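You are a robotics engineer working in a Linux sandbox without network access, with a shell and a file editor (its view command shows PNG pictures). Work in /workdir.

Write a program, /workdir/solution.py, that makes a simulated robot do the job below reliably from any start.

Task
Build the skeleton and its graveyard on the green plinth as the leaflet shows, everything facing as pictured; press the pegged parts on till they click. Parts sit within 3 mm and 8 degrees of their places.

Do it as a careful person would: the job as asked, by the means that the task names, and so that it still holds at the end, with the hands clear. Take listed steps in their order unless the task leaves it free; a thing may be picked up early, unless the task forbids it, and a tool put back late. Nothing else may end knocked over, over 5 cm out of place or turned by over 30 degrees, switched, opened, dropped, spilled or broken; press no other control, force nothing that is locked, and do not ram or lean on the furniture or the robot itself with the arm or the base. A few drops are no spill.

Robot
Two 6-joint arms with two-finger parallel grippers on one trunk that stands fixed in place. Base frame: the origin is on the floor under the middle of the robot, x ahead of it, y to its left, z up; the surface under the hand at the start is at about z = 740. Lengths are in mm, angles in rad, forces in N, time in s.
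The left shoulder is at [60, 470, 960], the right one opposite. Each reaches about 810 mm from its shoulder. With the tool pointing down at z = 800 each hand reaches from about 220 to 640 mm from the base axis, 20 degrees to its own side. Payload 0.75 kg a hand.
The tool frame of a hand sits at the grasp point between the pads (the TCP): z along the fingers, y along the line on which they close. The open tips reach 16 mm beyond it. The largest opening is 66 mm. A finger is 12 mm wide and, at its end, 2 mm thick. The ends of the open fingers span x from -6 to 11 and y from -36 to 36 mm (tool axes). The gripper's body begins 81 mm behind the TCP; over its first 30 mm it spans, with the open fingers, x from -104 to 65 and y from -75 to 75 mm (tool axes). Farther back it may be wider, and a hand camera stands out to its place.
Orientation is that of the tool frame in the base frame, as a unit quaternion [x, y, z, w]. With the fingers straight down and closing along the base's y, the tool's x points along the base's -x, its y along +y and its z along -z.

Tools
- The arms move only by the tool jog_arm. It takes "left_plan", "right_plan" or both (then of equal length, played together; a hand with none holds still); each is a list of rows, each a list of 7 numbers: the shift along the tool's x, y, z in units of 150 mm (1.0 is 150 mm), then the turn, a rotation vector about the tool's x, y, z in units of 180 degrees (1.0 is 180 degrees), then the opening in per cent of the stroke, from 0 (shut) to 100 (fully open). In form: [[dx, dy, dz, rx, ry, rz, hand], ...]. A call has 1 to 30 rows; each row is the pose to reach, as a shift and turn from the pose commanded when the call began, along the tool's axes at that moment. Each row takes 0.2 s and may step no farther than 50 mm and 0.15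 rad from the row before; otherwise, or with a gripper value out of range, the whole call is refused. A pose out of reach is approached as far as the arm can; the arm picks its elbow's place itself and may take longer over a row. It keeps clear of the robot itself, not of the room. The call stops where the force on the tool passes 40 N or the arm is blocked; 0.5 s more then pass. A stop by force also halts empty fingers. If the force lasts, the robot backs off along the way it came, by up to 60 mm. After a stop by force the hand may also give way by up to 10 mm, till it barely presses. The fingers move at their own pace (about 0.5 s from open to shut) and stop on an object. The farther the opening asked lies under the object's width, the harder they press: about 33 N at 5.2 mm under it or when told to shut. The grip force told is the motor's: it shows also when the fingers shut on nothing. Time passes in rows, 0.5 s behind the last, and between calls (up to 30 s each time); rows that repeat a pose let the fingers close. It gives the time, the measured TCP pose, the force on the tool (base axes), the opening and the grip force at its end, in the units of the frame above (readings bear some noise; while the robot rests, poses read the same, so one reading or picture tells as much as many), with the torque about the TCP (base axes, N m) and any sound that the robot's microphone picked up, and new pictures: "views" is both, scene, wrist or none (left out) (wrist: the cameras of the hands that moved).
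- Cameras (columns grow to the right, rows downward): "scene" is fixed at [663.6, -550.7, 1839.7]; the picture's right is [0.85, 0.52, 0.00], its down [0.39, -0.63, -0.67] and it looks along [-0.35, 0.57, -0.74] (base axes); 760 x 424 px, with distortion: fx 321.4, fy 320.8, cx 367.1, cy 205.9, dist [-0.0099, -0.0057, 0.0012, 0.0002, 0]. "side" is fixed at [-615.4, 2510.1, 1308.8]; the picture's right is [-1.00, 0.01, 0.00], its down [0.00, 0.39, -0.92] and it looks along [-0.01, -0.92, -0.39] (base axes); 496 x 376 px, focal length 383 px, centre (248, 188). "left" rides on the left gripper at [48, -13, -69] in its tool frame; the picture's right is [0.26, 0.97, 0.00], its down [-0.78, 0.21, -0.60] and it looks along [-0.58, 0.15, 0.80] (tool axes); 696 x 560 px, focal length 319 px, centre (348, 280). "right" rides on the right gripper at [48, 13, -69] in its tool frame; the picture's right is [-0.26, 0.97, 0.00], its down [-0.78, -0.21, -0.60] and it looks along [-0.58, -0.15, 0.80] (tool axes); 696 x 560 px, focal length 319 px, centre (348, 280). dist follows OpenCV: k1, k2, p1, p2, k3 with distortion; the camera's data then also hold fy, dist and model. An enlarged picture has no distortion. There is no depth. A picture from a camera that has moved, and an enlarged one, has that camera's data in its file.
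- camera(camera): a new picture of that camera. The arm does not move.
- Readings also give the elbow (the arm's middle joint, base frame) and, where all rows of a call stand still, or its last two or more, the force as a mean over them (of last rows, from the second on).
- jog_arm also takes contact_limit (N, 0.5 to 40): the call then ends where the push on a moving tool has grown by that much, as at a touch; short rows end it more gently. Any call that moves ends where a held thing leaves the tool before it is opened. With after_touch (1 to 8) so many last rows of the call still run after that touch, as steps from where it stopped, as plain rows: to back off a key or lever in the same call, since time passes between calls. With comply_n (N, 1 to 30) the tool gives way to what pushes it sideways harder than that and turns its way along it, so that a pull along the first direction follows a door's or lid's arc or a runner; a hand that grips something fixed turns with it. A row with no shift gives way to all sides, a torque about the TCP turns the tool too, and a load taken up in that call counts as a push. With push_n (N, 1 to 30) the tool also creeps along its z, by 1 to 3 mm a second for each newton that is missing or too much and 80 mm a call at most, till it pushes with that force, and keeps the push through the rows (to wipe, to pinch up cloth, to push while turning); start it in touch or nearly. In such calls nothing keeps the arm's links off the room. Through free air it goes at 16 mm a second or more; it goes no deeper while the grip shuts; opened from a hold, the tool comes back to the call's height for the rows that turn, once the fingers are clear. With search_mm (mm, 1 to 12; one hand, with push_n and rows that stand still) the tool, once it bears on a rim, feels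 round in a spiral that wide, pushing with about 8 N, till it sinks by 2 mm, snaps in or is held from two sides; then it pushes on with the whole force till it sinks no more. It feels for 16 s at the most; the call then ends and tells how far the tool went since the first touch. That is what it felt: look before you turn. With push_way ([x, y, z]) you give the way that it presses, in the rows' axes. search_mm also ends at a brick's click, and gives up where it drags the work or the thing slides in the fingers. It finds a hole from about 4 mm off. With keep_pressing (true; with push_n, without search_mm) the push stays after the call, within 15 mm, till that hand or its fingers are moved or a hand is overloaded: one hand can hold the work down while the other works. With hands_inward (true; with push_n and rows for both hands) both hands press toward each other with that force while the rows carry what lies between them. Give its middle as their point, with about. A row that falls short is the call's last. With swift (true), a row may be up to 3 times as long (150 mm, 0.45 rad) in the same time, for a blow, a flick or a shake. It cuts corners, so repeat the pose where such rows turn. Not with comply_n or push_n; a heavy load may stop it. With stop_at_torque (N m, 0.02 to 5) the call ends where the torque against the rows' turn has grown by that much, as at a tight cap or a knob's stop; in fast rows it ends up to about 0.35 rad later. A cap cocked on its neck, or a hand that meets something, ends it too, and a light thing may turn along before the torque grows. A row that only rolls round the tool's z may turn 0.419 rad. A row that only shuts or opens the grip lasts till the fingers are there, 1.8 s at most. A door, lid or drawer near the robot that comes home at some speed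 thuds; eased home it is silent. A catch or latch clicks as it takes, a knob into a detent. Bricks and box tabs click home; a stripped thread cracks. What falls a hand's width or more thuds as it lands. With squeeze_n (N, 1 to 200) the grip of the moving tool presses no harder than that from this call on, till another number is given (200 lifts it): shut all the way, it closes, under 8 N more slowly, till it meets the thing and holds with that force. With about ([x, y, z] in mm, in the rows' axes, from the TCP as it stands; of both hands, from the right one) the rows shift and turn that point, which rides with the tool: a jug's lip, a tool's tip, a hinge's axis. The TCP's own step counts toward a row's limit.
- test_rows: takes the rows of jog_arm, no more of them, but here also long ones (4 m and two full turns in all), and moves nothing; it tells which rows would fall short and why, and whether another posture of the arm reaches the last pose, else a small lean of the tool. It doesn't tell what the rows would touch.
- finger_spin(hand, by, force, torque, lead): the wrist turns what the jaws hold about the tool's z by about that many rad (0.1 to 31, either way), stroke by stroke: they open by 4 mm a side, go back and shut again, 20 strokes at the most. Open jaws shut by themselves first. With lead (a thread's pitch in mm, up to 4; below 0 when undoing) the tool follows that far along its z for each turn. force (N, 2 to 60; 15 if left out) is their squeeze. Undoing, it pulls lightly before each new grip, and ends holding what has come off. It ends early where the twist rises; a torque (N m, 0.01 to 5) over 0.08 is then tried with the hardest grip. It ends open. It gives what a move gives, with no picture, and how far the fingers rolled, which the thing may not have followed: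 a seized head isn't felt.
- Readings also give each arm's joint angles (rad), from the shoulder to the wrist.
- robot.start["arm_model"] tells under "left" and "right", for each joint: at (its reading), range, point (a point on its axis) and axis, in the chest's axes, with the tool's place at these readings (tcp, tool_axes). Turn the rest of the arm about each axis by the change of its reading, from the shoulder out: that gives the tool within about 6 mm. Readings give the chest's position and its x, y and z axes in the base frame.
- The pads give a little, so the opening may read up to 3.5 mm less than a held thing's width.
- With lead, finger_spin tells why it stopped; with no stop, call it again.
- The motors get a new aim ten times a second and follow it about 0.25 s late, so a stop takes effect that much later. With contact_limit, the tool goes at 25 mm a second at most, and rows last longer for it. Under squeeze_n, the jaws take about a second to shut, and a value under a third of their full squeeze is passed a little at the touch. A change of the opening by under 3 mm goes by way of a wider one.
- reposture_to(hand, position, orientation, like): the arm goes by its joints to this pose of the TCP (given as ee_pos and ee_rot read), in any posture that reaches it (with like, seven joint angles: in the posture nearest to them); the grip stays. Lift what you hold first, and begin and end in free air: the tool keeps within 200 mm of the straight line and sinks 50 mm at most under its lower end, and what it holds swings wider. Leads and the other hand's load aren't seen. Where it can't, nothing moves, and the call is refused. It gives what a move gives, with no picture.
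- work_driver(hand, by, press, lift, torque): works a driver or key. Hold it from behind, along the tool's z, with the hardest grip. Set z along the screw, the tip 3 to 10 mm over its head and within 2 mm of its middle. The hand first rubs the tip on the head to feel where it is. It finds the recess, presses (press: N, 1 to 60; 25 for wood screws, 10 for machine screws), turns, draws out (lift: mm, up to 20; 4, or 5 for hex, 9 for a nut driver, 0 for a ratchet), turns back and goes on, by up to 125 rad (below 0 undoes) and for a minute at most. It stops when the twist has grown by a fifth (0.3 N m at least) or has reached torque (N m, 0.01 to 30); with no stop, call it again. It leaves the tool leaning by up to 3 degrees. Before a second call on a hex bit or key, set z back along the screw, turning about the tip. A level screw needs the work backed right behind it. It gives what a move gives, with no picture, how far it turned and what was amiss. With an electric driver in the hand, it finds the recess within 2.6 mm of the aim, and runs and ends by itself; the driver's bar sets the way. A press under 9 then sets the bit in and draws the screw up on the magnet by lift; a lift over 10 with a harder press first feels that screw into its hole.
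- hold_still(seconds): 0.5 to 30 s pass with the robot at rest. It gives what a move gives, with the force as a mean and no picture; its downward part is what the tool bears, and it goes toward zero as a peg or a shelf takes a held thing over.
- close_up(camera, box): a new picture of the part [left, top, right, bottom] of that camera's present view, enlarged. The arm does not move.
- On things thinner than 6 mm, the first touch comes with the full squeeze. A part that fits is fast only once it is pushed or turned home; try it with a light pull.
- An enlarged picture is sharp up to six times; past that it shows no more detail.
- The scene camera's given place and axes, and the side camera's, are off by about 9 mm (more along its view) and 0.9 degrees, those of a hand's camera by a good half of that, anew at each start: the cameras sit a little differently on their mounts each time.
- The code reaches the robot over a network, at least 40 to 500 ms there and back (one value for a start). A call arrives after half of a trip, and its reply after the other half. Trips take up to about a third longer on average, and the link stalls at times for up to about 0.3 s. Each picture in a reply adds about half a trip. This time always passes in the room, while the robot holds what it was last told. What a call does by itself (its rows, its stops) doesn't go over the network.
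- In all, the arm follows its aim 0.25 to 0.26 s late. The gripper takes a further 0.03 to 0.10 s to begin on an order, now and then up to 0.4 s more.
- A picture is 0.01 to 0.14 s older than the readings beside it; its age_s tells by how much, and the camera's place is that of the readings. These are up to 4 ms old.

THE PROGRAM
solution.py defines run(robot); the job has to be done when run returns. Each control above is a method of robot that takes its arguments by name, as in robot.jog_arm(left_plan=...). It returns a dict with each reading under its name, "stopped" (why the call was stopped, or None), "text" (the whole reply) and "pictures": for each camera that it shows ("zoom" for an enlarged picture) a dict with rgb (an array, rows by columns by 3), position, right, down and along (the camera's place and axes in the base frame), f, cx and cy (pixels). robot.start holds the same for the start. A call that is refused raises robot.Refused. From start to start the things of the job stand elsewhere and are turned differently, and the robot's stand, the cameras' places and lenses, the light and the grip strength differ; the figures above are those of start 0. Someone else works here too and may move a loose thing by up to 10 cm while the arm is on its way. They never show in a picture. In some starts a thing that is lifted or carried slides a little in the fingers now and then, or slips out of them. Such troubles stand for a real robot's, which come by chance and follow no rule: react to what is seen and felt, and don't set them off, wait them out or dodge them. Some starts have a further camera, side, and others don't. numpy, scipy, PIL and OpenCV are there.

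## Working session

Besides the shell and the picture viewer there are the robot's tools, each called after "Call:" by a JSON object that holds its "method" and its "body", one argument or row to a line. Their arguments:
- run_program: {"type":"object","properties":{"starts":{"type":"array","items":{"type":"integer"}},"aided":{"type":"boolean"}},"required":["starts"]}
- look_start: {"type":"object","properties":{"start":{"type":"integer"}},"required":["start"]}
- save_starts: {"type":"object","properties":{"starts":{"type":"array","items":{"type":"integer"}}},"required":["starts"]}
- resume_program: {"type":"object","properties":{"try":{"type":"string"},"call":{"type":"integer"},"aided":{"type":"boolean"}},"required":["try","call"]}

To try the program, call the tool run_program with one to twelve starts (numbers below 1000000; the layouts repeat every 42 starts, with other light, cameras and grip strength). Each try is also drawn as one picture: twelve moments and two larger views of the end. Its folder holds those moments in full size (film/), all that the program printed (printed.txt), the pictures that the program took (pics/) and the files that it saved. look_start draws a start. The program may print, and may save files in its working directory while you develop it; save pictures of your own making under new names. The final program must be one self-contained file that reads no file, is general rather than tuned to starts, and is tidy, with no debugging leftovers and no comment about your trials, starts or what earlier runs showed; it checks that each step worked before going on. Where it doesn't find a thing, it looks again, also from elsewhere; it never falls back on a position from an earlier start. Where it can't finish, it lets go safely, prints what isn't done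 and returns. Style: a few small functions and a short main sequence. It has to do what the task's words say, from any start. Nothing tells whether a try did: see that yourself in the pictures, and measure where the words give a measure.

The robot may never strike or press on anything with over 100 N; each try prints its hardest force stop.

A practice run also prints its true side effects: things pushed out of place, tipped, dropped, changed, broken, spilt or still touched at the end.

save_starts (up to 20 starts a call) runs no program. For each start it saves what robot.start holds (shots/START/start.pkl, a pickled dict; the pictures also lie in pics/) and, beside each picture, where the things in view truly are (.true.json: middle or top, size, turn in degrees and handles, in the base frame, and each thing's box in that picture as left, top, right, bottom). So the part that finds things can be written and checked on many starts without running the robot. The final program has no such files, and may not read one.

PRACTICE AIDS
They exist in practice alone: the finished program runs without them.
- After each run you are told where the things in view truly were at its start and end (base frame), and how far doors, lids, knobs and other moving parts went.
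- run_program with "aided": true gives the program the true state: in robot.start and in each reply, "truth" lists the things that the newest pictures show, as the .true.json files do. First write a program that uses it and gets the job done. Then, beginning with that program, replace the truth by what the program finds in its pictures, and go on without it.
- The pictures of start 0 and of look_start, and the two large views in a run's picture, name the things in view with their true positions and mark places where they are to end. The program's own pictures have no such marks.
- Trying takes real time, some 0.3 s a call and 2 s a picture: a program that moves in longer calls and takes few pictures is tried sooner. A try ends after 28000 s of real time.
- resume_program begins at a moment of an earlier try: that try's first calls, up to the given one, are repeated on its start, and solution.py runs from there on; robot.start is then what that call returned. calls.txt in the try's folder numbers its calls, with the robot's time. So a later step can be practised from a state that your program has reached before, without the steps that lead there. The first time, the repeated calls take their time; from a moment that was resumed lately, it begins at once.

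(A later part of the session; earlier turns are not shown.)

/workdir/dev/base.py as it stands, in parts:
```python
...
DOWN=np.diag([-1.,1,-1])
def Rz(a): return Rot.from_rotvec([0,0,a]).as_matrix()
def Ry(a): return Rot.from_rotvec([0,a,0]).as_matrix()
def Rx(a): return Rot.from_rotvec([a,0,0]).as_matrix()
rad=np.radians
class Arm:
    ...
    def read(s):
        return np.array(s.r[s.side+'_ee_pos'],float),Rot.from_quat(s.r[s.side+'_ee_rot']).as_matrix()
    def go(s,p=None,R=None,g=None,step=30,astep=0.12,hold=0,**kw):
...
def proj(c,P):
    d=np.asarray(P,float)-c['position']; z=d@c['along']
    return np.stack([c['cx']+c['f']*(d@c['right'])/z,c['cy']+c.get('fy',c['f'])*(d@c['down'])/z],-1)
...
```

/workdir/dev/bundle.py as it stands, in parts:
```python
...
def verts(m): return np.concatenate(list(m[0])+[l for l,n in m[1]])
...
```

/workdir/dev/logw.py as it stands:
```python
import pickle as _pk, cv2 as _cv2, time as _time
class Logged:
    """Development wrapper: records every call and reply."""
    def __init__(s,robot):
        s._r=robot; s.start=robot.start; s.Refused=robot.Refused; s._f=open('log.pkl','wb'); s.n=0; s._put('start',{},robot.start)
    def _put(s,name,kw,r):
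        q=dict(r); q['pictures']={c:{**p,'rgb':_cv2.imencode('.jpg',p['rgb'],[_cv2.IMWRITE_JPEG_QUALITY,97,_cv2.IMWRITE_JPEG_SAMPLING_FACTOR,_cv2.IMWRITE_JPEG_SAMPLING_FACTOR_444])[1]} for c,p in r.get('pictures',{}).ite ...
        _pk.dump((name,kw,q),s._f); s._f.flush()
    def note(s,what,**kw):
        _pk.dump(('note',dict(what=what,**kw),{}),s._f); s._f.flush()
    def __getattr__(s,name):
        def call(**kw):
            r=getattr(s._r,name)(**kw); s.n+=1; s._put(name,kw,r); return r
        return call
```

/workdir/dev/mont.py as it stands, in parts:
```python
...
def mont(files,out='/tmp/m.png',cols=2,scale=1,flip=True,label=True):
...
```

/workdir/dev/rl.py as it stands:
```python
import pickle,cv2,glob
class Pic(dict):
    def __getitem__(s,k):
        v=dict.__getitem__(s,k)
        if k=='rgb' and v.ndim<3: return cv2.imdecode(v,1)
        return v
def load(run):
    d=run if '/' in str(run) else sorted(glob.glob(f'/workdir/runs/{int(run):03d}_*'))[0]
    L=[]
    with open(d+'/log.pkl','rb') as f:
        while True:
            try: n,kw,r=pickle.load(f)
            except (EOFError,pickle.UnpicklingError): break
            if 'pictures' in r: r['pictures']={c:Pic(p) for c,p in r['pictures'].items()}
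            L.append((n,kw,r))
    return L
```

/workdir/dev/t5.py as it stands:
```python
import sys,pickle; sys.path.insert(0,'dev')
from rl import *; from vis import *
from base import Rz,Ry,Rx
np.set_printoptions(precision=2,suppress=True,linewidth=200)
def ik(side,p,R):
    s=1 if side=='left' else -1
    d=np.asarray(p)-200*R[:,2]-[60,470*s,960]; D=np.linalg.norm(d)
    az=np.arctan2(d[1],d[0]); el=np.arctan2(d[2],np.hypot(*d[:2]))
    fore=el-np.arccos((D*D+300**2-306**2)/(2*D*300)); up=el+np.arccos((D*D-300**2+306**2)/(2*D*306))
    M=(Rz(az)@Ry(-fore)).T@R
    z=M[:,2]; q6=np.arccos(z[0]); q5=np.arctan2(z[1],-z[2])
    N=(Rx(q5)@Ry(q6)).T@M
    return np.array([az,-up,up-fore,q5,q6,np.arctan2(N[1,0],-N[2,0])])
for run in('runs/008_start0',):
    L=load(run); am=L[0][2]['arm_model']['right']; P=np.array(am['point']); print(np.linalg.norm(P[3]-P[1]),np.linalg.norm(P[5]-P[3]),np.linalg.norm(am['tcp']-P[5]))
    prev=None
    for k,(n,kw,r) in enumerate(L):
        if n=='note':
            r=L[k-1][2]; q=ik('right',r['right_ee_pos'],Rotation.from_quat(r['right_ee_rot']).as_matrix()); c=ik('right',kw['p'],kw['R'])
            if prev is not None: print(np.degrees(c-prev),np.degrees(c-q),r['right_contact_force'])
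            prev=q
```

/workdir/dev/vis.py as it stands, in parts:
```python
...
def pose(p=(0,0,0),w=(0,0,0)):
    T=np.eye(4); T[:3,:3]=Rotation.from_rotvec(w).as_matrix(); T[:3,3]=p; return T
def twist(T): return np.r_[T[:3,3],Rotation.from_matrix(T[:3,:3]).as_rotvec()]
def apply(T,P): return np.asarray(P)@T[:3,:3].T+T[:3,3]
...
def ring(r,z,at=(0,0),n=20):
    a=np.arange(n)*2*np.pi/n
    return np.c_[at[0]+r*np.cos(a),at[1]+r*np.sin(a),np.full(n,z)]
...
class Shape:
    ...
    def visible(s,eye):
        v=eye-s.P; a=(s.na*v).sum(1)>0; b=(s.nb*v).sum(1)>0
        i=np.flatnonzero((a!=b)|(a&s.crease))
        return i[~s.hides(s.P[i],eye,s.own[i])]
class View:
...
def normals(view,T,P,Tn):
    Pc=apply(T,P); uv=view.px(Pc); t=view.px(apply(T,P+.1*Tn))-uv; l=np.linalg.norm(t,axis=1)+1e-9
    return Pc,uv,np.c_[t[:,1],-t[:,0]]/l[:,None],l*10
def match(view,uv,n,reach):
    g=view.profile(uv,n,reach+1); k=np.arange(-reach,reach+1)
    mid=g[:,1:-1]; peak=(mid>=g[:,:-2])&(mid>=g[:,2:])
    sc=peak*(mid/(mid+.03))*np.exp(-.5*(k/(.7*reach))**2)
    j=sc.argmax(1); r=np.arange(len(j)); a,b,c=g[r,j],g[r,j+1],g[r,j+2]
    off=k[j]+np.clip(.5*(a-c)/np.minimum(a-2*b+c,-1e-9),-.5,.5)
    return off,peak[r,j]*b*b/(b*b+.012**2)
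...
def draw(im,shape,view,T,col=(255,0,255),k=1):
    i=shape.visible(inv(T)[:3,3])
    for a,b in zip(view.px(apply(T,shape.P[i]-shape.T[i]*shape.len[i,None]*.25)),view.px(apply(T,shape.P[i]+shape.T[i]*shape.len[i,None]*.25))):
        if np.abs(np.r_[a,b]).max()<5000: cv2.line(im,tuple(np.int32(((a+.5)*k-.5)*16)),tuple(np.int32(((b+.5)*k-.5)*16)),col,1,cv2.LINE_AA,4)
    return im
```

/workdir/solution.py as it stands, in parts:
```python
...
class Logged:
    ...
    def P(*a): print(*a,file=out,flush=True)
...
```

View /tmp/m.png

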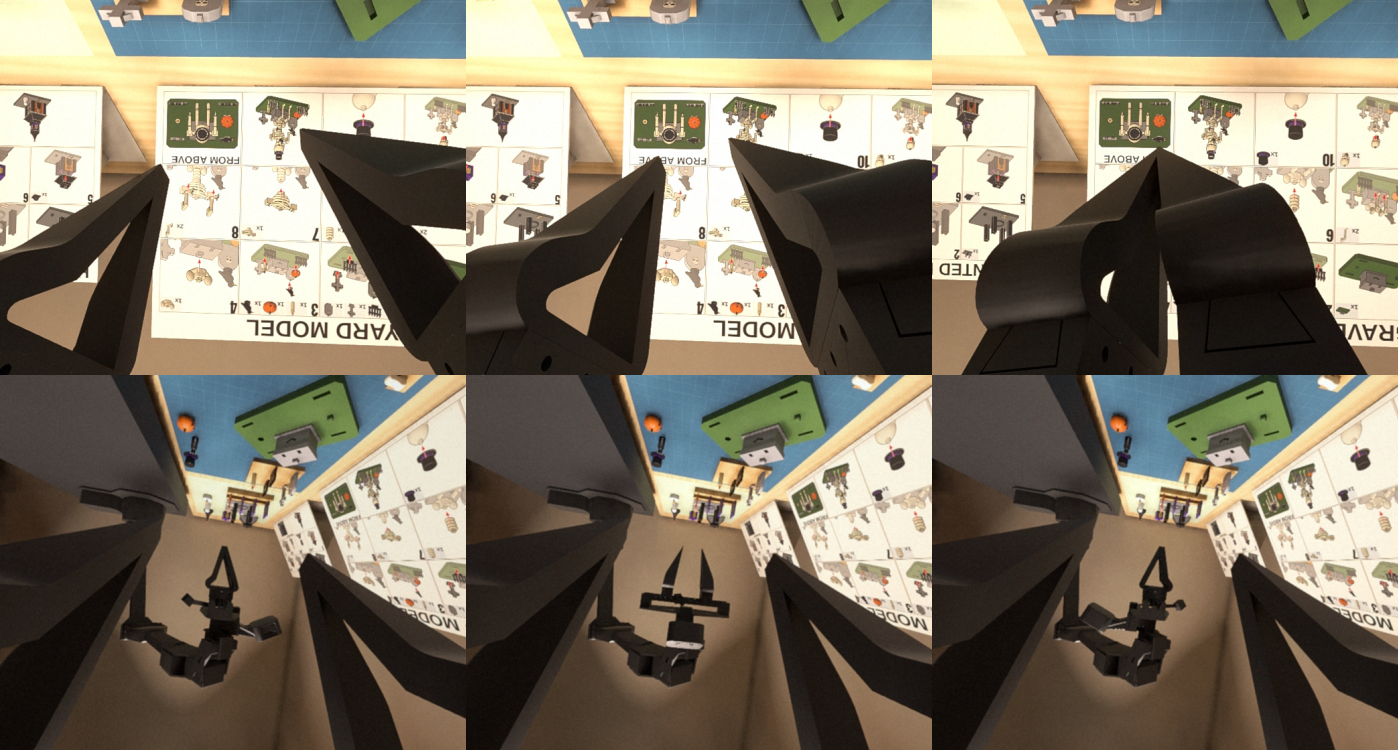

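```bash
cd /workdir; python3 - <<'E'
import sys; sys.path.insert(0,'dev')
from rl import *; from mont import mont
import numpy as np
L=load(9); P=[(c,p,r) for n,k,r in L[1:] for c,p in r.get('pictures',{}).items()]
print([(r[c+'_width']) for c,p,r in P])
def g(i): return (255*(P[i][1]['rgb'][...,::-1]/255.)**.55).astype('u1')
def grid(im):
    im=im.copy()
    for x in range(0,696,50): cv2.line(im,(x,0),(x,8),(255,0,255)); cv2.putText(im,str(x),(x,20),0,.35,(255,0,255))
    for y in range(0,560,50): cv2.line(im,(0,y),(8,y),(255,0,255)); cv2.putText(im,str(y),(10,y+4),0,.35,(255,0,255))
    return im
z=np.hstack([cv2.resize(g(i)[240:440,230:404],(696//2,400),interpolation=cv2.INTER_CUBIC) for i in(10,12)])
mont([g(0),g(4),g(8),z],cols=2,flip=False)
E
```

```text
Traceback (most recent call last):
  File "<stdin>", line 5, in <module>
KeyError: 'left_width'
```

View /tmp/m.png

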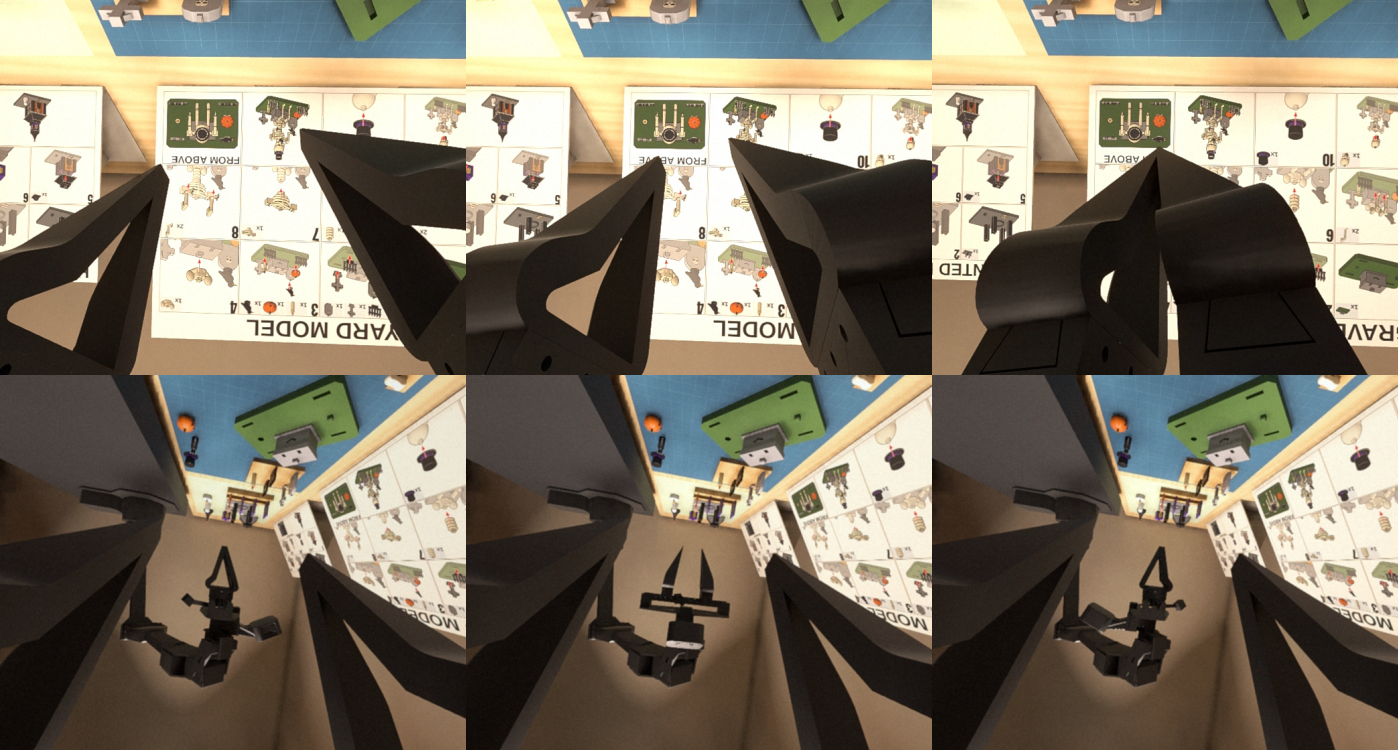

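```bash
cd /workdir; cat dev/base.py dev/logw.py > solution.py; cat >> solution.py <<'E'
def run(robot):
    robot=Logged(robot); out=open('out.txt','w')
    def P(*a): print(*a,file=out,flush=True)
    np.set_printoptions(precision=1,suppress=True,linewidth=200)
    a=Arm(robot,'right'); l=Arm(robot,'left')
    l.go([330,230,1000],Rx(rad(-55))@Rz(rad(-90))@DOWN,g=100)
    a.go([330,-100,980],DOWN,g=50)
    for y in(0,90,180):
        a.go(R=Rz(rad(y))@DOWN,hold=1,astep=.1) if y<180 else (a.go(R=Rz(rad(135))@DOWN),a.go(R=Rz(rad(180))@DOWN,hold=1))
        c=robot.camera(camera='left')['pictures']['left']; u,v=proj(c,a.p+[0,0,70])
        robot.close_up(camera='left',box=[int(u-110),int(v-110),int(u+110),int(v+110)])
        u,v=proj(c,a.p+[0,0,30])
        robot.close_up(camera='left',box=[int(u-60),int(v-60),int(u+60),int(v+60)])
    a.go(R=Rz(rad(90))@DOWN); a.go(R=DOWN)
    l.go([300,350,1050],DOWN)
    a.go([400,-150,900],DOWN)
    for ax in range(3):
        p0=a.p.copy(); r0=a.read()[0]; rec=[]
        for d in list(range(1,13))+list(range(11,-13,-1))+list(range(-11,1)):
            p=p0.copy(); p[ax]+=d; a.go(p); robot.note('cmd',p=a.p,R=a.R); rec.append((d,*(a.read()[0]-p0),*a.r['right_contact_force']))
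        P('axis',ax); P(np.array(rec)[1::2].T)
    a.go([330,-150,900],DOWN,g=100)
    for yaw in(0,90,179):
      a.go(R=Rz(rad(yaw))@DOWN)
      for z in(760,800,850,900):
        for x in range(300,90,-10):
            d=a.R.T@(np.array([x,-150,z])-a.p)
            r=robot.test_rows(right_plan=[[*map(float,d/150),0,0,0,100]])
            if 'short' in r['text']: P(yaw,z,x,r['text'][40:150]); break
    P(r)
E
```

```text
(no output)
```

Call:
{"method": "run_program", "body": {
  "starts": [0]
}}

```text
start 0: the program ran to its end; ended at 306 s after 357 calls; force stops 0; side effects: none; picture: runs/010_start0/film.png
truly, at the start (base frame, mm): graveyard plinth middle [421.0, -101.0, 771.0], turned -135.0 degrees; gravestone middle [486.0, -260.0, 776.0], turned -90.0 degrees; grave cross middle [486.0, -336.0, 779.0], turned -90.0 degrees; picket fence middle [431.0, -260.0, 766.0], turned -90.0 degrees; picket fence middle [431.0, -336.0, 766.0], turned -90.0 degrees; toy candle middle [388.0, -298.0, 770.0], turned -90.0 degrees; leg bone middle [464.0, 169.0, 767.0], turned 180.0 degrees; arm bone middle [465.0, 93.0, 768.0], turned 180.0 degrees; leg bone middle [464.0, 131.0, 767.0], turned 180.0 degrees; arm bone middle [465.0, 55.0, 768.0], turned 180.0 degrees; grinning pumpkin middle [220.0, -148.0, 755.0], turned 99.0 degrees; raven middle [233.0, -206.0, 757.0], turned 78.0 degrees; pelvis middle [472.0, 232.0, 753.0], turned 179.0 degrees; backbone middle [335.0, 226.0, 758.0], turned -136.0 degrees; ribcage middle [212.0, 63.0, 765.0], turned -77.0 degrees; grinning skull middle [354.0, 86.0, 773.0], turned -74.0 degrees
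truly, at the end (base frame, mm): graveyard plinth middle [421.0, -101.0, 771.0], turned -135.0 degrees; gravestone middle [486.0, -260.0, 776.0], turned -90.0 degrees; grave cross middle [486.0, -336.0, 779.0], turned -90.0 degrees; picket fence middle [431.0, -260.0, 766.0], turned -90.0 degrees; picket fence middle [431.0, -336.0, 766.0], turned -90.0 degrees; toy candle middle [388.0, -298.0, 770.0], turned -90.0 degrees; leg bone middle [464.0, 169.0, 767.0], turned 180.0 degrees; arm bone middle [465.0, 93.0, 768.0], turned 180.0 degrees; leg bone middle [464.0, 131.0, 767.0], turned 180.0 degrees; arm bone middle [465.0, 55.0, 768.0], turned 180.0 degrees; grinning pumpkin middle [220.0, -148.0, 755.0], turned 99.0 degrees; raven middle [233.0, -206.0, 757.0], turned 78.0 degrees; pelvis middle [472.0, 232.0, 753.0], turned 179.0 degrees; backbone middle [335.0, 226.0, 758.0], turned -136.0 degrees; ribcage middle [212.0, 63.0, 765.0], turned -77.0 degrees; grinning skull middle [354.0, 86.0, 773.0], turned -74.0 degrees
```

```bash
cd /workdir; cat runs/010*/out.txt; rm /tmp/m.png; python3 - <<'E'
import sys; sys.path.insert(0,'dev')
from rl import *; from mont import mont; from vis import *
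L=load(10); ims=[]
for k,(n,kw,r) in enumerate(L):
    if n=='jog_arm': last=r
    if n=='close_up':
        v=View(r['pictures']['zoom']); T=np.eye(4); T[:3,:3]=Rotation.from_quat(last['right_ee_rot']).as_matrix(); T[:3,3]=last['right_ee_pos']
        j=len(ims); s=(1.6,4.5)[j%2]; w,h=460/s,500/s
        ax=1 if j//2==1 else 0
        Q=np.zeros((4,3)); Q[:,ax]=[-w/2,w/2,w/2,-w/2]; Q[:,2]=np.array([-h,-h,0,0])+35
        H=cv2.getPerspectiveTransform(v.px(apply(inv(v.T)@T,Q)).astype('f'),np.array([[0,0],[460,0],[460,500],[0,500]],'f'))
        im=cv2.warpPerspective((255*(v.rgb[...,::-1]/255.)**.6).astype('u1'),H,(460,500)); st=(50,10)[j%2]
        for a in range(-300,300,st):
            cv2.line(im,(int(230+a*s),0),(int(230+a*s),500),(255,0,255) if a==0 else (160,110,160)); cv2.line(im,(0,int(500+(a-35)*s)),(460,int(500+(a-35)*s)),(255,0,255) if a==0 else (160,110,160))
        ims.append(im)
mont(ims[::2]+ims[1::2],cols=3,flip=False)
E
```

```text
axis 0
[[  2.    4.    6.    8.   10.   12.   10.    8.    6.    4.    2.    0.   -2.   -4.   -6.   -8.  -10.  -12.  -10.   -8.   -6.   -4.   -2.    0. ]
 [  1.9   1.8   3.5   4.9   6.8   8.9   9.7   9.    8.    7.2   4.9   2.6   0.8  -1.3  -3.4  -5.7  -7.4  -8.9  -9.3 -10.   -8.8  -8.2  -5.8  -3.4]
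 [  1.6   0.7   0.5   0.5   0.9   1.6   2.1   1.6   0.6   0.   -0.2  -0.6  -0.7  -0.9  -1.3  -0.8  -0.9  -0.9  -1.1  -1.2  -0.2  -0.1   0.9   0.8]
 [  2.6   1.2   1.8   1.1   0.9   1.7   1.5   0.4  -1.1  -3.   -4.9  -6.2  -5.7  -6.   -6.3  -6.4  -6.5  -6.5  -6.3  -5.9  -4.   -3.1  -0.7   1.1]
 [ -2.6  -5.8  -5.7  -6.1  -7.   -5.7   1.6   3.3   4.4   5.1   6.3   7.5   6.5   7.1   6.8   7.5   8.    6.5   3.5  -1.3  -3.4  -4.3  -3.8  -5.6]
 [ -2.2  -4.7  -4.5  -4.1  -5.3  -5.5   2.2   2.9   4.1   4.1   6.    5.3   6.3   7.2   5.7   5.4   5.1   5.4   2.3  -2.4  -2.3  -3.3  -4.5  -4.7]
 [ -0.2   0.1  -0.1   0.   -1.2  -0.1   0.6   1.3   0.5  -0.5  -0.3   0.1  -1.5  -1.9  -1.4  -1.2  -1.8  -1.   -1.5  -2.4  -1.4  -1.4  -1.1   0. ]]
axis 1
[[  2.    4.    6.    8.   10.   12.   10.    8.    6.    4.    2.    0.   -2.   -4.   -6.   -8.  -10.  -12.  -10.   -8.   -6.   -4.   -2.    0. ]
 [ -2.   -1.1  -0.4  -0.6   0.1   0.1   0.2   0.6   0.1  -0.6  -0.8  -1.4  -1.7  -1.2  -1.5  -1.8  -1.6  -1.4  -1.5  -1.7  -1.   -0.    0.5   0.8]
 [  2.2   2.9   3.4   5.4   6.4   8.4   8.6   9.2   8.8   7.6   5.7   3.1   1.2  -1.2  -2.6  -6.3  -7.6  -9.   -9.2  -9.5  -8.7  -6.2  -5.3  -2.9]
 [  1.3   1.4   1.3   1.1   1.4   1.5   1.7   1.9   0.4  -1.5  -2.7  -5.5  -6.2  -6.   -6.2  -6.   -6.6  -6.   -5.8  -5.5  -3.9  -0.9   0.7   1.5]
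 [ -5.8  -6.1  -6.   -6.5  -6.6  -4.8  -5.1   1.9   2.8   3.3   4.9   6.1   5.9   6.6   5.1   6.5   5.3   5.4   4.6  -2.4  -2.7  -3.   -4.5  -5. ]
 [ -5.6  -5.9  -5.8  -6.3  -5.7  -6.   -4.1   0.6   3.6   4.1   5.9   6.7   6.7   6.1   7.2   6.8   5.8   5.8   4.2  -1.9  -2.4  -4.7  -5.7  -5.1]
 [  0.2   0.3  -0.8  -0.2   0.3   0.1  -0.1   0.8   1.    0.6   0.9  -0.9  -0.2  -0.9  -1.1  -2.   -1.5  -1.7  -1.6  -2.7  -3.1  -2.   -1.3   0.4]]
axis 2
[[  2.    4.    6.    8.   10.   12.   10.    8.    6.    4.    2.    0.   -2.   -4.   -6.   -8.  -10.  -12.  -10.   -8.   -6.   -4.   -2.    0. ]
 [  0.6   0.2  -0.1   0.3  -0.1  -0.6   0.7   1.4   1.8   2.3   2.3   2.4   2.5   2.2   2.3   2.2   1.7   2.5   1.5   0.7  -0.3  -0.6  -0.8  -1.5]
 [ -2.5  -2.7  -2.9  -2.1  -2.4  -2.5  -1.2  -0.4   0.2   0.7   0.8   1.    1.4   1.1   1.3   1.4   1.1   1.7   1.    0.3  -0.2  -0.9  -1.1  -1.5]
 [  2.3   3.5   3.9   5.4   6.    6.6   7.7   7.8   7.5   7.1   6.    4.6   3.3   1.8  -0.3  -2.8  -5.   -7.6  -8.2  -8.3  -8.   -7.6  -7.1  -6.8]
 [ -5.1  -4.4  -3.6  -3.1  -1.7  -3.1   2.1   2.2   2.    1.2   1.4   1.4   0.    0.4   0.6   1.2  -0.1  -0.5  -0.8  -0.1  -0.1  -1.9  -3.1  -1.6]
 [ -5.9  -4.6  -3.4  -2.6  -3.9  -3.2   0.7   2.9   1.1   0.4   1.4   0.8   0.4   1.    0.3  -0.9  -0.2  -0.4  -0.6   0.2  -0.2  -2.9  -2.5  -1.6]
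 [ -1.   -1.   -2.1  -1.6  -1.8  -3.2   0.5   0.9   1.3   2.    1.8   1.7   1.9   1.6   3.    1.7   2.2   1.7   0.1  -0.7  -0.8  -1.3  -2.3  -2.1]]
0 760 200 1: the arm would meet the robot's body; short by 3.0 mm and 0.0 rad; no clear posture reaches the last pose fr
0 800 180 1: the arm would meet the robot's body; short by 13.0 mm and 0.0 rad; no clear posture reaches the last pose f
90 760 230 1: the arm would meet the robot's body; short by 9.0 mm and 0.0 rad; no clear posture reaches the last pose fr
90 800 220 1: the arm would meet the robot's body; short by 9.0 mm and 0.0 rad; no clear posture reaches the last pose fr
179 760 200 1: the arm would meet the robot's body; short by 5.0 mm and 0.0 rad; no clear posture reaches the last pose fr
179 800 190 1: the arm would meet the robot's body; short by 4.0 mm and 0.0 rad; no clear posture reaches the last pose fr
{'stopped': None, 'text': 'every row is in reach', 'every row is in reach': '', 'pictures': {}}
```

View /tmp/m.png

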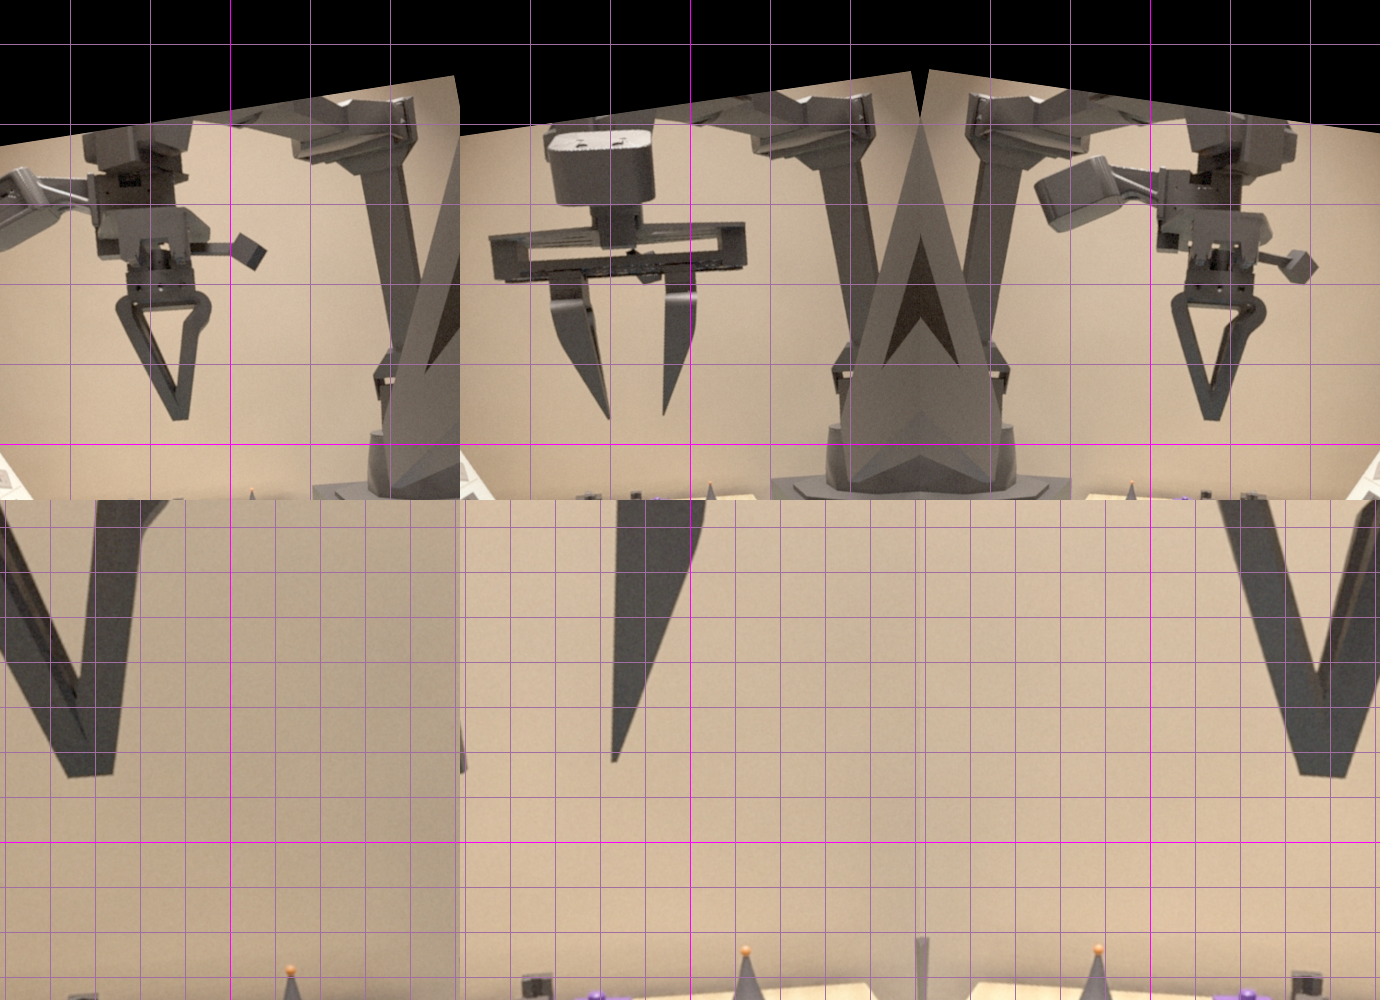

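```bash
cd /workdir; cat > dev/t6.py <<'E'
import sys,pickle; sys.path.insert(0,'dev')
from rl import *; from mont import mont; from bundle import *
from types import SimpleNamespace as N
np.set_printoptions(precision=2,suppress=True,linewidth=200)
def fingers(p,w):
    p=N(**p); so=[]
    blade=np.array([[p.xa,0,16],[p.xb,0,16],[p.xa,p.t0,16],[p.xb,p.t0,16],[p.xc,0,-38],[p.xd,0,-38],[p.xc,p.t1,-38],[p.xd,p.t1,-38],[p.xe,0,-56],[p.xe,p.t2,-56],[p.xd,0,-56],[p.xd,p.t2,-56]],float)
    c=ring(p.r,0,(p.cx,p.cz),16); loop=np.r_[c[:,[0,2,1]],c[:,[0,2,1]]+[0,p.t2,0]]
    return [(V+[0,w/2,0])*[1,s,1] for s in(-1,1) for V in(blade,loop)],[]
par=dict(xa=-2.5,xb=7.5,t0=1.5,xc=-20.5,xd=21.5,t1=20,xe=-26.5,t2=21,r=11,cx=21,cz=-53,w0=0)
def tool(r,s):
    T=np.eye(4); T[:3,:3]=Rotation.from_quat(r[s+'_ee_rot']).as_matrix(); T[:3,3]=r[s+'_ee_pos']; return T
L=load(9); P=[(c,p,r) for n,k,r in L[1:] for c,p in r.get('pictures',{}).items()][:10]
ims=[]
for c,p,r in [P[i] for i in (0,1,4,9)]:
    v=View(p); sh=Shape(*fingers(par,r[c+'_width']),step=1); T0=inv(v.T)@tool(r,c)
    T,s=fit(sh,v,T0,sig=(4,4,4,.01,.01,.01),reaches=(30,24,16,10,6,4)); print(c,r[c+'_width'],s,twist(inv(T0)@T)*[1,1,1,57,57,57])
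    ims.append(draw((255*(v.rgb[...,::-1]/255.)**.6).astype('u1'),sh,v,T)[150:])
mont(ims,flip=False)
E
rm /tmp/m.png; python3 dev/t6.py
```

```text
right 66.0 0.3205299455058586 [-0.74  0.52  1.11  0.05  1.01 -0.09]
left 66.0 0.18620422576731818 [-0.56 -0.01 -0.13 -0.16 -0.16  0.03]
right 32.9 0.32466218560468346 [-0.12 -0.24  1.16  0.03  0.41 -0.08]
left 0.0 0.2046128259801869 [-0.13 -0.07 -0.    0.05 -0.07 -0.11]
```

View /tmp/m.png

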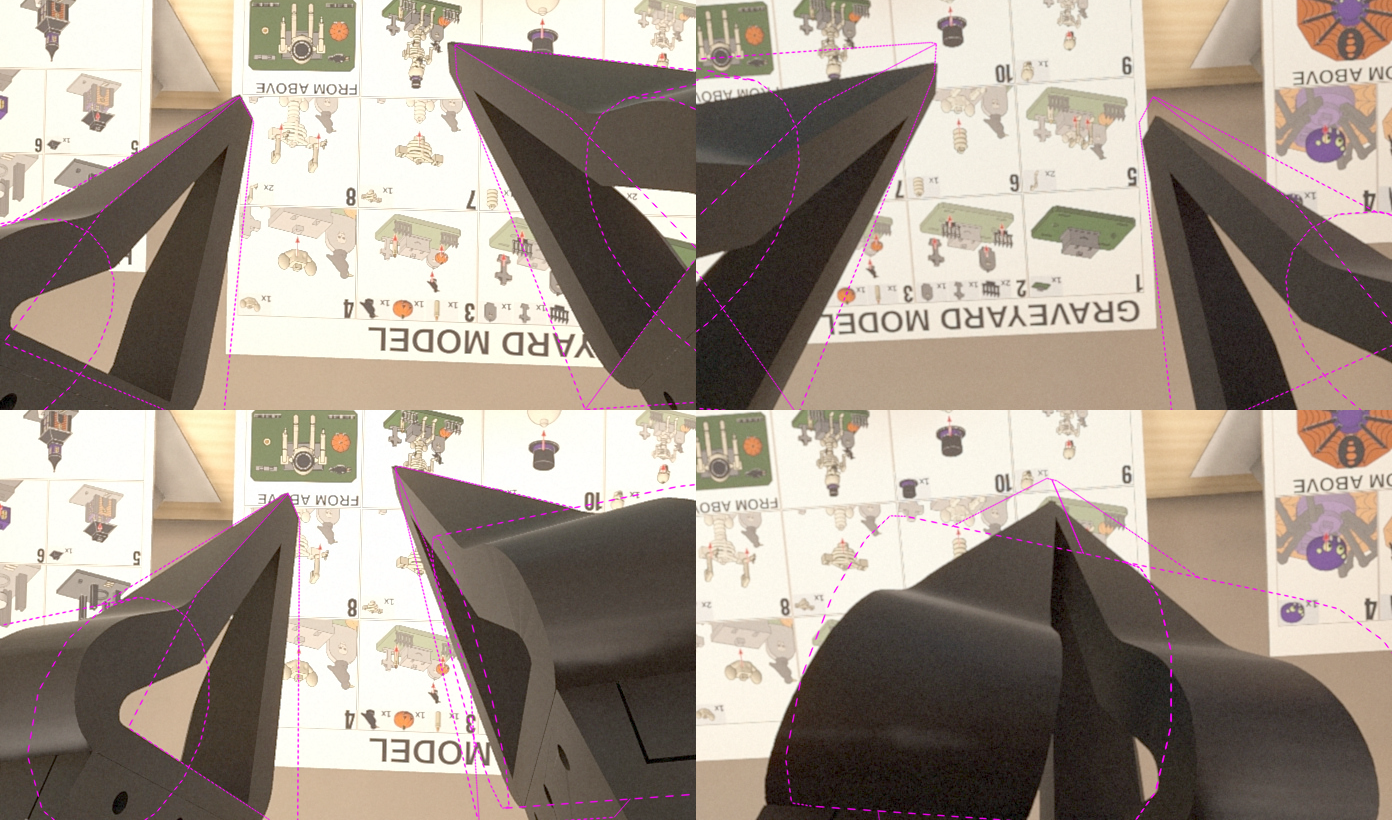

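```bash
cd /workdir; cat > dev/t7.py <<'E'
import sys,pickle; sys.path.insert(0,'dev')
exec(open('dev/t6.py').read().split('L=load(9)')[0])
from scipy.optimize import least_squares
def shp(par,w):
    sh=Shape(*fingers(par,w+par['w0']),step=1); sh.crease[:]=False
    vis=sh.visible
    sh.visible=lambda eye:(lambda i:i[(sh.P[i,2]>-30)&(sh.own[i]%2==0)])(vis(eye))
    return sh
def align(sh,v,T0):
    best=(None,0)
    rng=np.random.default_rng(0)
    for k in range(25):
        c=fit(sh,v,T0@pose(rng.normal(0,3,3)*(k>0)),T0=T0,sig=(4,4,4,.008,.008,.008),reaches=(24,12,6,4))
        if c[1]>best[1]: best=c
    return best
L=load(9); P=[(c,View(p),r) for n,k,r in L[1:] for c,p in r.get('pictures',{}).items() if c+'_width' in r][:10]
par.update(xc=-17,xe=-22)
G={c:inv(v.T)@tool(r,c) for c,v,r in P[:2]}
M={c:align(shp(par,66),v,G[c])[0] for c,v,r in P[:2]}
free=list(par)
for reach in(16,12,8,6,4,3,3,2):
    data=[]
    for c,v,r in P:
        w=r[c+'_width']; sh=shp(par,w); i=sh.visible(inv(M[c])[:3,3]); Pc,uv,n,l=normals(v,M[c],sh.P[i],sh.T[i]); m=v.ok(uv); i,uv,n=i[m],uv[m],n[m]
        off,wt=match(v,uv,n,reach); data.append((c,v,w,sh.idx[i],sh.t[i],uv+n*off[:,None],n,wt))
    def f(x):
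        p=dict(zip(free,x[12:])); out=[]
        for c,v,w,idx,t,tgt,n,wt in data:
            V=verts(fingers(p,w+p['w0'])); k=6*(c=='left'); T=G[c]@pose(x[k:k+3],x[k+3:k+6])
            out.append(wt*((tgt-v.px(apply(T,V[idx[:,0]]*(1-t)+V[idx[:,1]]*t)))*n).sum(1))
        return np.r_[np.concatenate(out),x[:12]/np.tile([3,3,3,.005,.005,.005],2),(x[12:]-x0[12:])/2]
    x0=np.r_[twist(inv(G['right'])@M['right']),twist(inv(G['left'])@M['left']),[par[k] for k in free]]
    s=least_squares(f,x0,loss='cauchy',f_scale=max(.5,reach/4),x_scale=np.r_[np.tile([1,1,1,.01,.01,.01],2),np.ones(len(free))],max_nfev=10); x=s.x
    par=dict(zip(free,x[12:])); M={c:G[c]@pose(x[k:k+3],x[k+3:k+6]) for c,k in(('right',0),('left',6))}
print(np.median(np.abs(s.fun)),{k:round(float(v),2) for k,v in par.items()},x[:12]*np.tile([1,1,1,57,57,57],2))
mont([draw((255*(v.rgb[...,::-1]/255.)**.6).astype('u1'),shp(par,r[c+'_width']),v,M[c])[150:] for c,v,r in [P[i] for i in(0,5)]],flip=False)
sh=shp(par,66); E={'left':[],'right':[]}
for s in range(0,46):
    d=pickle.load(open(f'shots/{s}/start.pkl','rb'))
    for c in E:
        v=View(d['pictures'][c]); T0=inv(v.T)@tool(d,c); T,sc=align(sh,v,T0); E[c].append(np.r_[twist(inv(T0)@T)*[1,1,1,57,57,57],sc,v.f,(inv(T0))[:3,3]])
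for c in E: e=np.array(E[c]); print(c,e.mean(0),e.std(0),e[:,6].min(),'\n',e[[0,42,1,43]])
E
rm /tmp/m.png; time python3 dev/t7.py
```

```text
0.2440510434342465 {'xa': -8.67, 'xb': 0.57, 't0': -4.3, 'xc': -13.5, 'xd': 27.3, 't1': 19.63, 'xe': -0.1, 't2': 21.0, 'r': 11.0, 'cx': 21.0, 'cz': -53.0, 'w0': 8.99} [ 1.1  -0.65  4.86  0.81 13.33  0.16 -2.05  1.56 -4.23 -0.69 11.58 -0.32]
left [  2.38   0.03   1.06  -0.    -0.03  -0.     0.29 319.1   47.61 -12.56 -69.95] [3.23 2.41 1.85 0.07 0.06 0.1  0.04 0.   0.6  0.53 0.57] 0.2061457213335283 
 [[ -6.29   0.5   -3.6    0.04   0.03  -0.01   0.28 319.1   47.03 -13.18 -70.12]
 [  4.65  -1.73   1.63  -0.01  -0.02   0.     0.22 319.1   48.26 -11.97 -70.23]
 [  1.42   2.79  -2.85  -0.21  -0.14   0.14   0.37 319.1   47.3  -12.83 -69.96]
 [  3.04  -1.39   1.53  -0.02   0.05   0.05   0.31 319.1   47.28 -13.2  -70.44]]
right [  2.61  -0.17   1.4   -0.01  -0.02   0.02   0.3  319.1   47.74  12.59 -69.12] [2.24 2.19 1.55 0.06 0.06 0.1  0.04 0.   0.89 0.44 1.15] 0.231622041827851 
 [[  3.7   -1.45   4.09  -0.04  -0.07   0.07   0.32 319.1   47.99  13.07 -69.35]
 [  2.82   0.15  -0.83  -0.1   -0.07   0.07   0.32 319.1   47.67  12.37 -69.14]
 [  4.08  -3.83   3.76  -0.01  -0.01  -0.04   0.34 319.1   48.19  12.64 -69.27]
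 [  4.45  -0.73  -0.04   0.04  -0.02   0.01   0.23 319.1   48.11  13.   -69.19]]
real	0m17.827s
user	0m19.402s
sys	0m0.116s
```

```bash
cd /workdir; python3 - <<'E'
s=open('dev/t6.py').read()
s=s.replace("[p.xc,0,-38],[p.xd,0,-38],[p.xc,p.t1,-38],[p.xd,p.t1,-38],[p.xe,0,-56],[p.xe,p.t2,-56],[p.xd,0,-56],[p.xd,p.t2,-56]]","[p.xc,p.yi,-38],[p.xd,p.yi,-38],[p.xc,p.t1,-38],[p.xd,p.t1,-38]]").replace("w0=0)","w0=0,yi=4)").replace("t1=20","t1=23").replace("cx=21,cz=-53","cx=19,cz=-54").replace("c[:,[0,2,1]],c","c[:,[0,2,1]]+[0,5,0],c").replace("t2=21","t2=25")
open('dev/t6.py','w').write(s)
s=open('dev/t7.py').read()
s=s.replace("par.update(xc=-17,xe=-22)","")
s=s.replace("out.append(wt*((tgt-v.px(apply(T,V[idx[:,0]]*(1-t)+V[idx[:,1]]*t)))*n).sum(1))","e=((tgt-v.px(apply(T,V[idx[:,0]]*(1-t)+V[idx[:,1]]*t)))*n).sum(1); s_=max(.5,reach/4); out.append(.2*wt*np.sign(e)*np.sqrt(np.log1p((e/s_)**2)))").replace("loss='cauchy',f_scale=max(.5,reach/4),","")
s=s.replace("np.tile([3,3,3,.005,.005,.005],2)","np.tile([3,3,3,.002,.002,.002],2)")
open('dev/t7.py','w').write(s)
E
rm /tmp/m.png; time python3 dev/t7.py
```

```text
0.07898302046860745 {'xa': -3.79, 'xb': 6.14, 't0': 1.07, 'xc': -24.49, 'xd': 16.04, 't1': 27.6, 'xe': -26.5, 't2': 25.0, 'r': 11.0, 'cx': 19.0, 'cz': -54.0, 'w0': -0.12, 'yi': 5.85} [ 0.29 -0.65  4.08  0.1   0.13 -0.1  -2.62  1.63 -4.62 -0.01 -0.13  0.04]
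left [  1.86   0.06   0.17   0.14  -0.04   0.04   0.86 319.1   47.61 -12.56 -69.95] [3.7  3.1  3.56 0.18 0.22 0.33 0.15 0.   0.6  0.53 0.57] 0.338027257178471 
 [[ -2.85   1.01  -4.84   0.02  -0.39   0.08   0.9  319.1   47.03 -13.18 -70.12]
 [  0.61   4.61  -1.18  -0.03  -0.15  -0.58   0.86 319.1   48.26 -11.97 -70.23]
 [ -2.49   2.9   -3.62   0.28   0.13  -0.11   0.96 319.1   47.3  -12.83 -69.96]
 [  0.94  -1.24   0.82   0.44  -0.07   0.08   0.94 319.1   47.28 -13.2  -70.44]]
right [  1.63  -0.69   0.88  -0.15  -0.03  -0.02   0.84 319.1   47.74  12.59 -69.12] [3.29 2.49 3.71 0.19 0.23 0.42 0.16 0.   0.89 0.44 1.15] 0.31310318054870734 
 [[  0.42  -1.05   4.19   0.09   0.38  -0.18   0.92 319.1   47.99  13.07 -69.35]
 [  2.06  -1.01  -5.37  -0.11  -0.22   0.98   0.63 319.1   47.67  12.37 -69.14]
 [  1.13  -3.24   2.7   -0.03  -0.09  -0.37   0.88 319.1   48.19  12.64 -69.27]
 [  6.67  -3.45  -0.28  -0.17  -0.17   0.11   0.31 319.1   48.11  13.   -69.19]]
real	0m18.278s
user	0m20.326s
sys	0m0.116s
```

View /tmp/m.png

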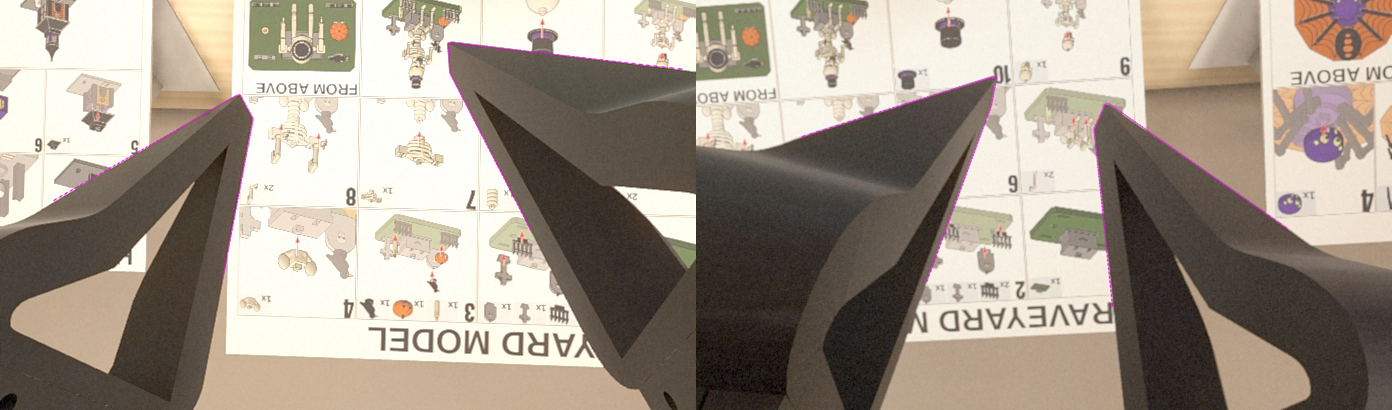

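```bash
cd /workdir; cat > dev/t8.py <<'E'
exec(open('dev/t5.py').read().split('for run in')[0])
L=load(10); C=[];Q=[];Jr=[]
for k,(n,kw,r) in enumerate(L):
    if n=='note':
        r=L[k-1][2]; Q.append(ik('right',r['right_ee_pos'],Rotation.from_quat(r['right_ee_rot']).as_matrix())); C.append(ik('right',kw['p'],kw['R'])); Jr.append(np.array(r['right_joint angles'])[[0,1,3,4,5,6]])
C=np.degrees(C);Q=np.degrees(Q)
im=np.full((900,1300,3),255,'u1')
for j in range(6):
    for A,col in((C,(0,0,255)),(Q,(255,0,0))):
        pts=np.c_[np.arange(len(A))*9,75+150*j-(A[:,j]-C[0,j])*20]; cv2.polylines(im,[np.int32(pts)],False,col,1,cv2.LINE_AA)
cv2.imwrite('/tmp/m.png',im)
E=C-Q; print(np.percentile(E,[10,25,50,75,90],axis=0)); print(np.diff(Q[:14],axis=0).T)
E
python3 dev/t8.py
```

```text
[[-0.32 -1.11 -0.32 -0.25 -0.4  -0.5 ]
 [-0.17 -0.8  -0.19 -0.17 -0.33 -0.4 ]
 [ 0.13 -0.22  0.25 -0.16 -0.23  0.  ]
 [ 0.28  0.22  0.63 -0.14 -0.15  0.1 ]
 [ 0.36  0.32  0.75 -0.08 -0.09  0.2 ]]
[[-0.08 -0.05 -0.02 -0.02 -0.14 -0.01 -0.14 -0.03 -0.09 -0.03 -0.08  0.03 -0.05]
 [ 0.02  0.26  0.02  0.07  0.1   0.06  0.23  0.26  0.07  0.18  0.15  0.01  0.08]
 [ 0.13 -0.13 -0.05 -0.07 -0.33 -0.04 -0.3  -0.29 -0.21 -0.32 -0.39 -0.03 -0.07]
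 [ 0.08 -0.01 -0.   -0.   -0.   -0.    0.08 -0.   -0.   -0.   -0.   -0.08  0.09]
 [-0.07  0.35  0.03  0.    0.23 -0.02  0.16  0.03  0.15  0.14  0.24 -0.06 -0.09]
 [-0.11 -0.16 -0.02 -0.02 -0.14 -0.01 -0.17 -0.03 -0.09 -0.03 -0.08  0.05 -0.08]]
```

View /tmp/m.png

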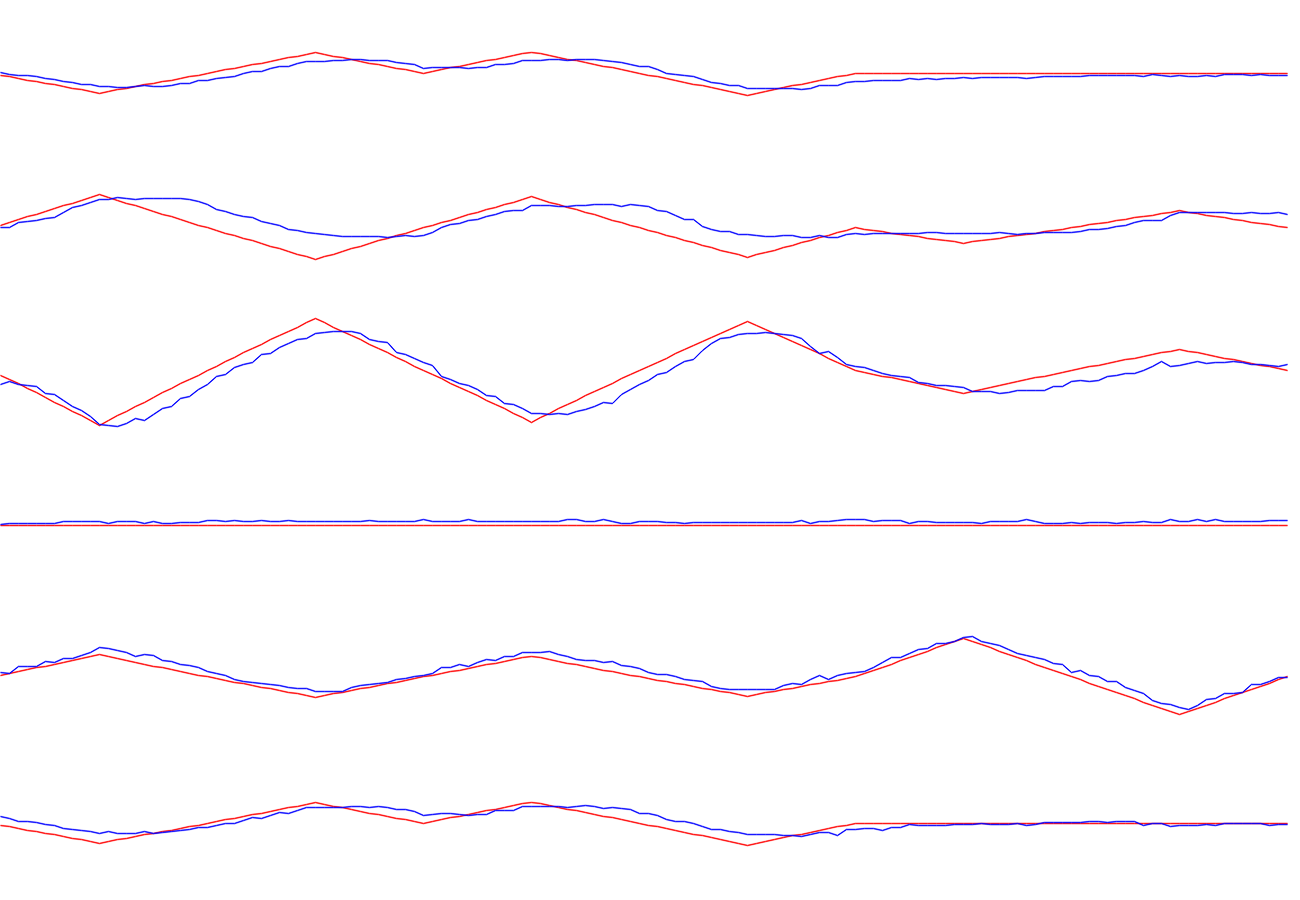

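```bash
cd /workdir; cat > dev/t9.py <<'E'
exec(open('dev/t5.py').read().split('for run in')[0])
def jac(q):
    S=np.array([60,-470,960.]); A=Rz(q[0]); U=A@Ry(q[1]); E=S+U[:,0]*306; F=U@Ry(q[2]); W=E+F[:,0]*300; G=F@Rx(q[3]); H=G@Ry(q[4]); P=W+H[:,0]*200
    return np.array([np.r_[np.cross(a,P-p)/1000,a] for a,p in[(A[:,2],S),(A[:,1],S),(A[:,1],E),(F[:,0],W),(G[:,1],W),(H[:,0],W)]]).T,P
for run in(10,'runs/008_start0','runs/008_start42'):
    L=load(run); E=[];Tq=[];D=[];prev=None
    for k,(n,kw,r) in enumerate(L):
        if n=='note':
            r=L[k-1][2]; q=ik('right',r['right_ee_pos'],Rotation.from_quat(r['right_ee_rot']).as_matrix()); c=ik('right',kw['p'],kw['R'])
            J,P=jac(q); Tq.append(J.T@np.r_[r['right_contact_force'],r['right_wrist_torque']]); E.append(c-q)
    E=np.array(E);Tq=np.array(Tq); print(run,P-r['right_ee_pos'])
    for j in range(6):
        a,b=np.polyfit(E[:,j],Tq[:,j],1); print(j,'K %.1f zero %.2f deg corr %.2f'%(-a,np.degrees(-b/a),np.corrcoef(E[:,j],Tq[:,j])[0,1]),'tau range',np.percentile(Tq[:,j],[10,90]))
E
python3 dev/t9.py
```

```text
Traceback (most recent call last):
  File "/workdir/dev/t9.py", line 11, in <module>
    E=np.array(E);Tq=np.array(Tq); print(run,P-r['right_ee_pos'])
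                                               ~^^^^^^^^^^^^^^^^
KeyError: 'right_ee_pos'
```

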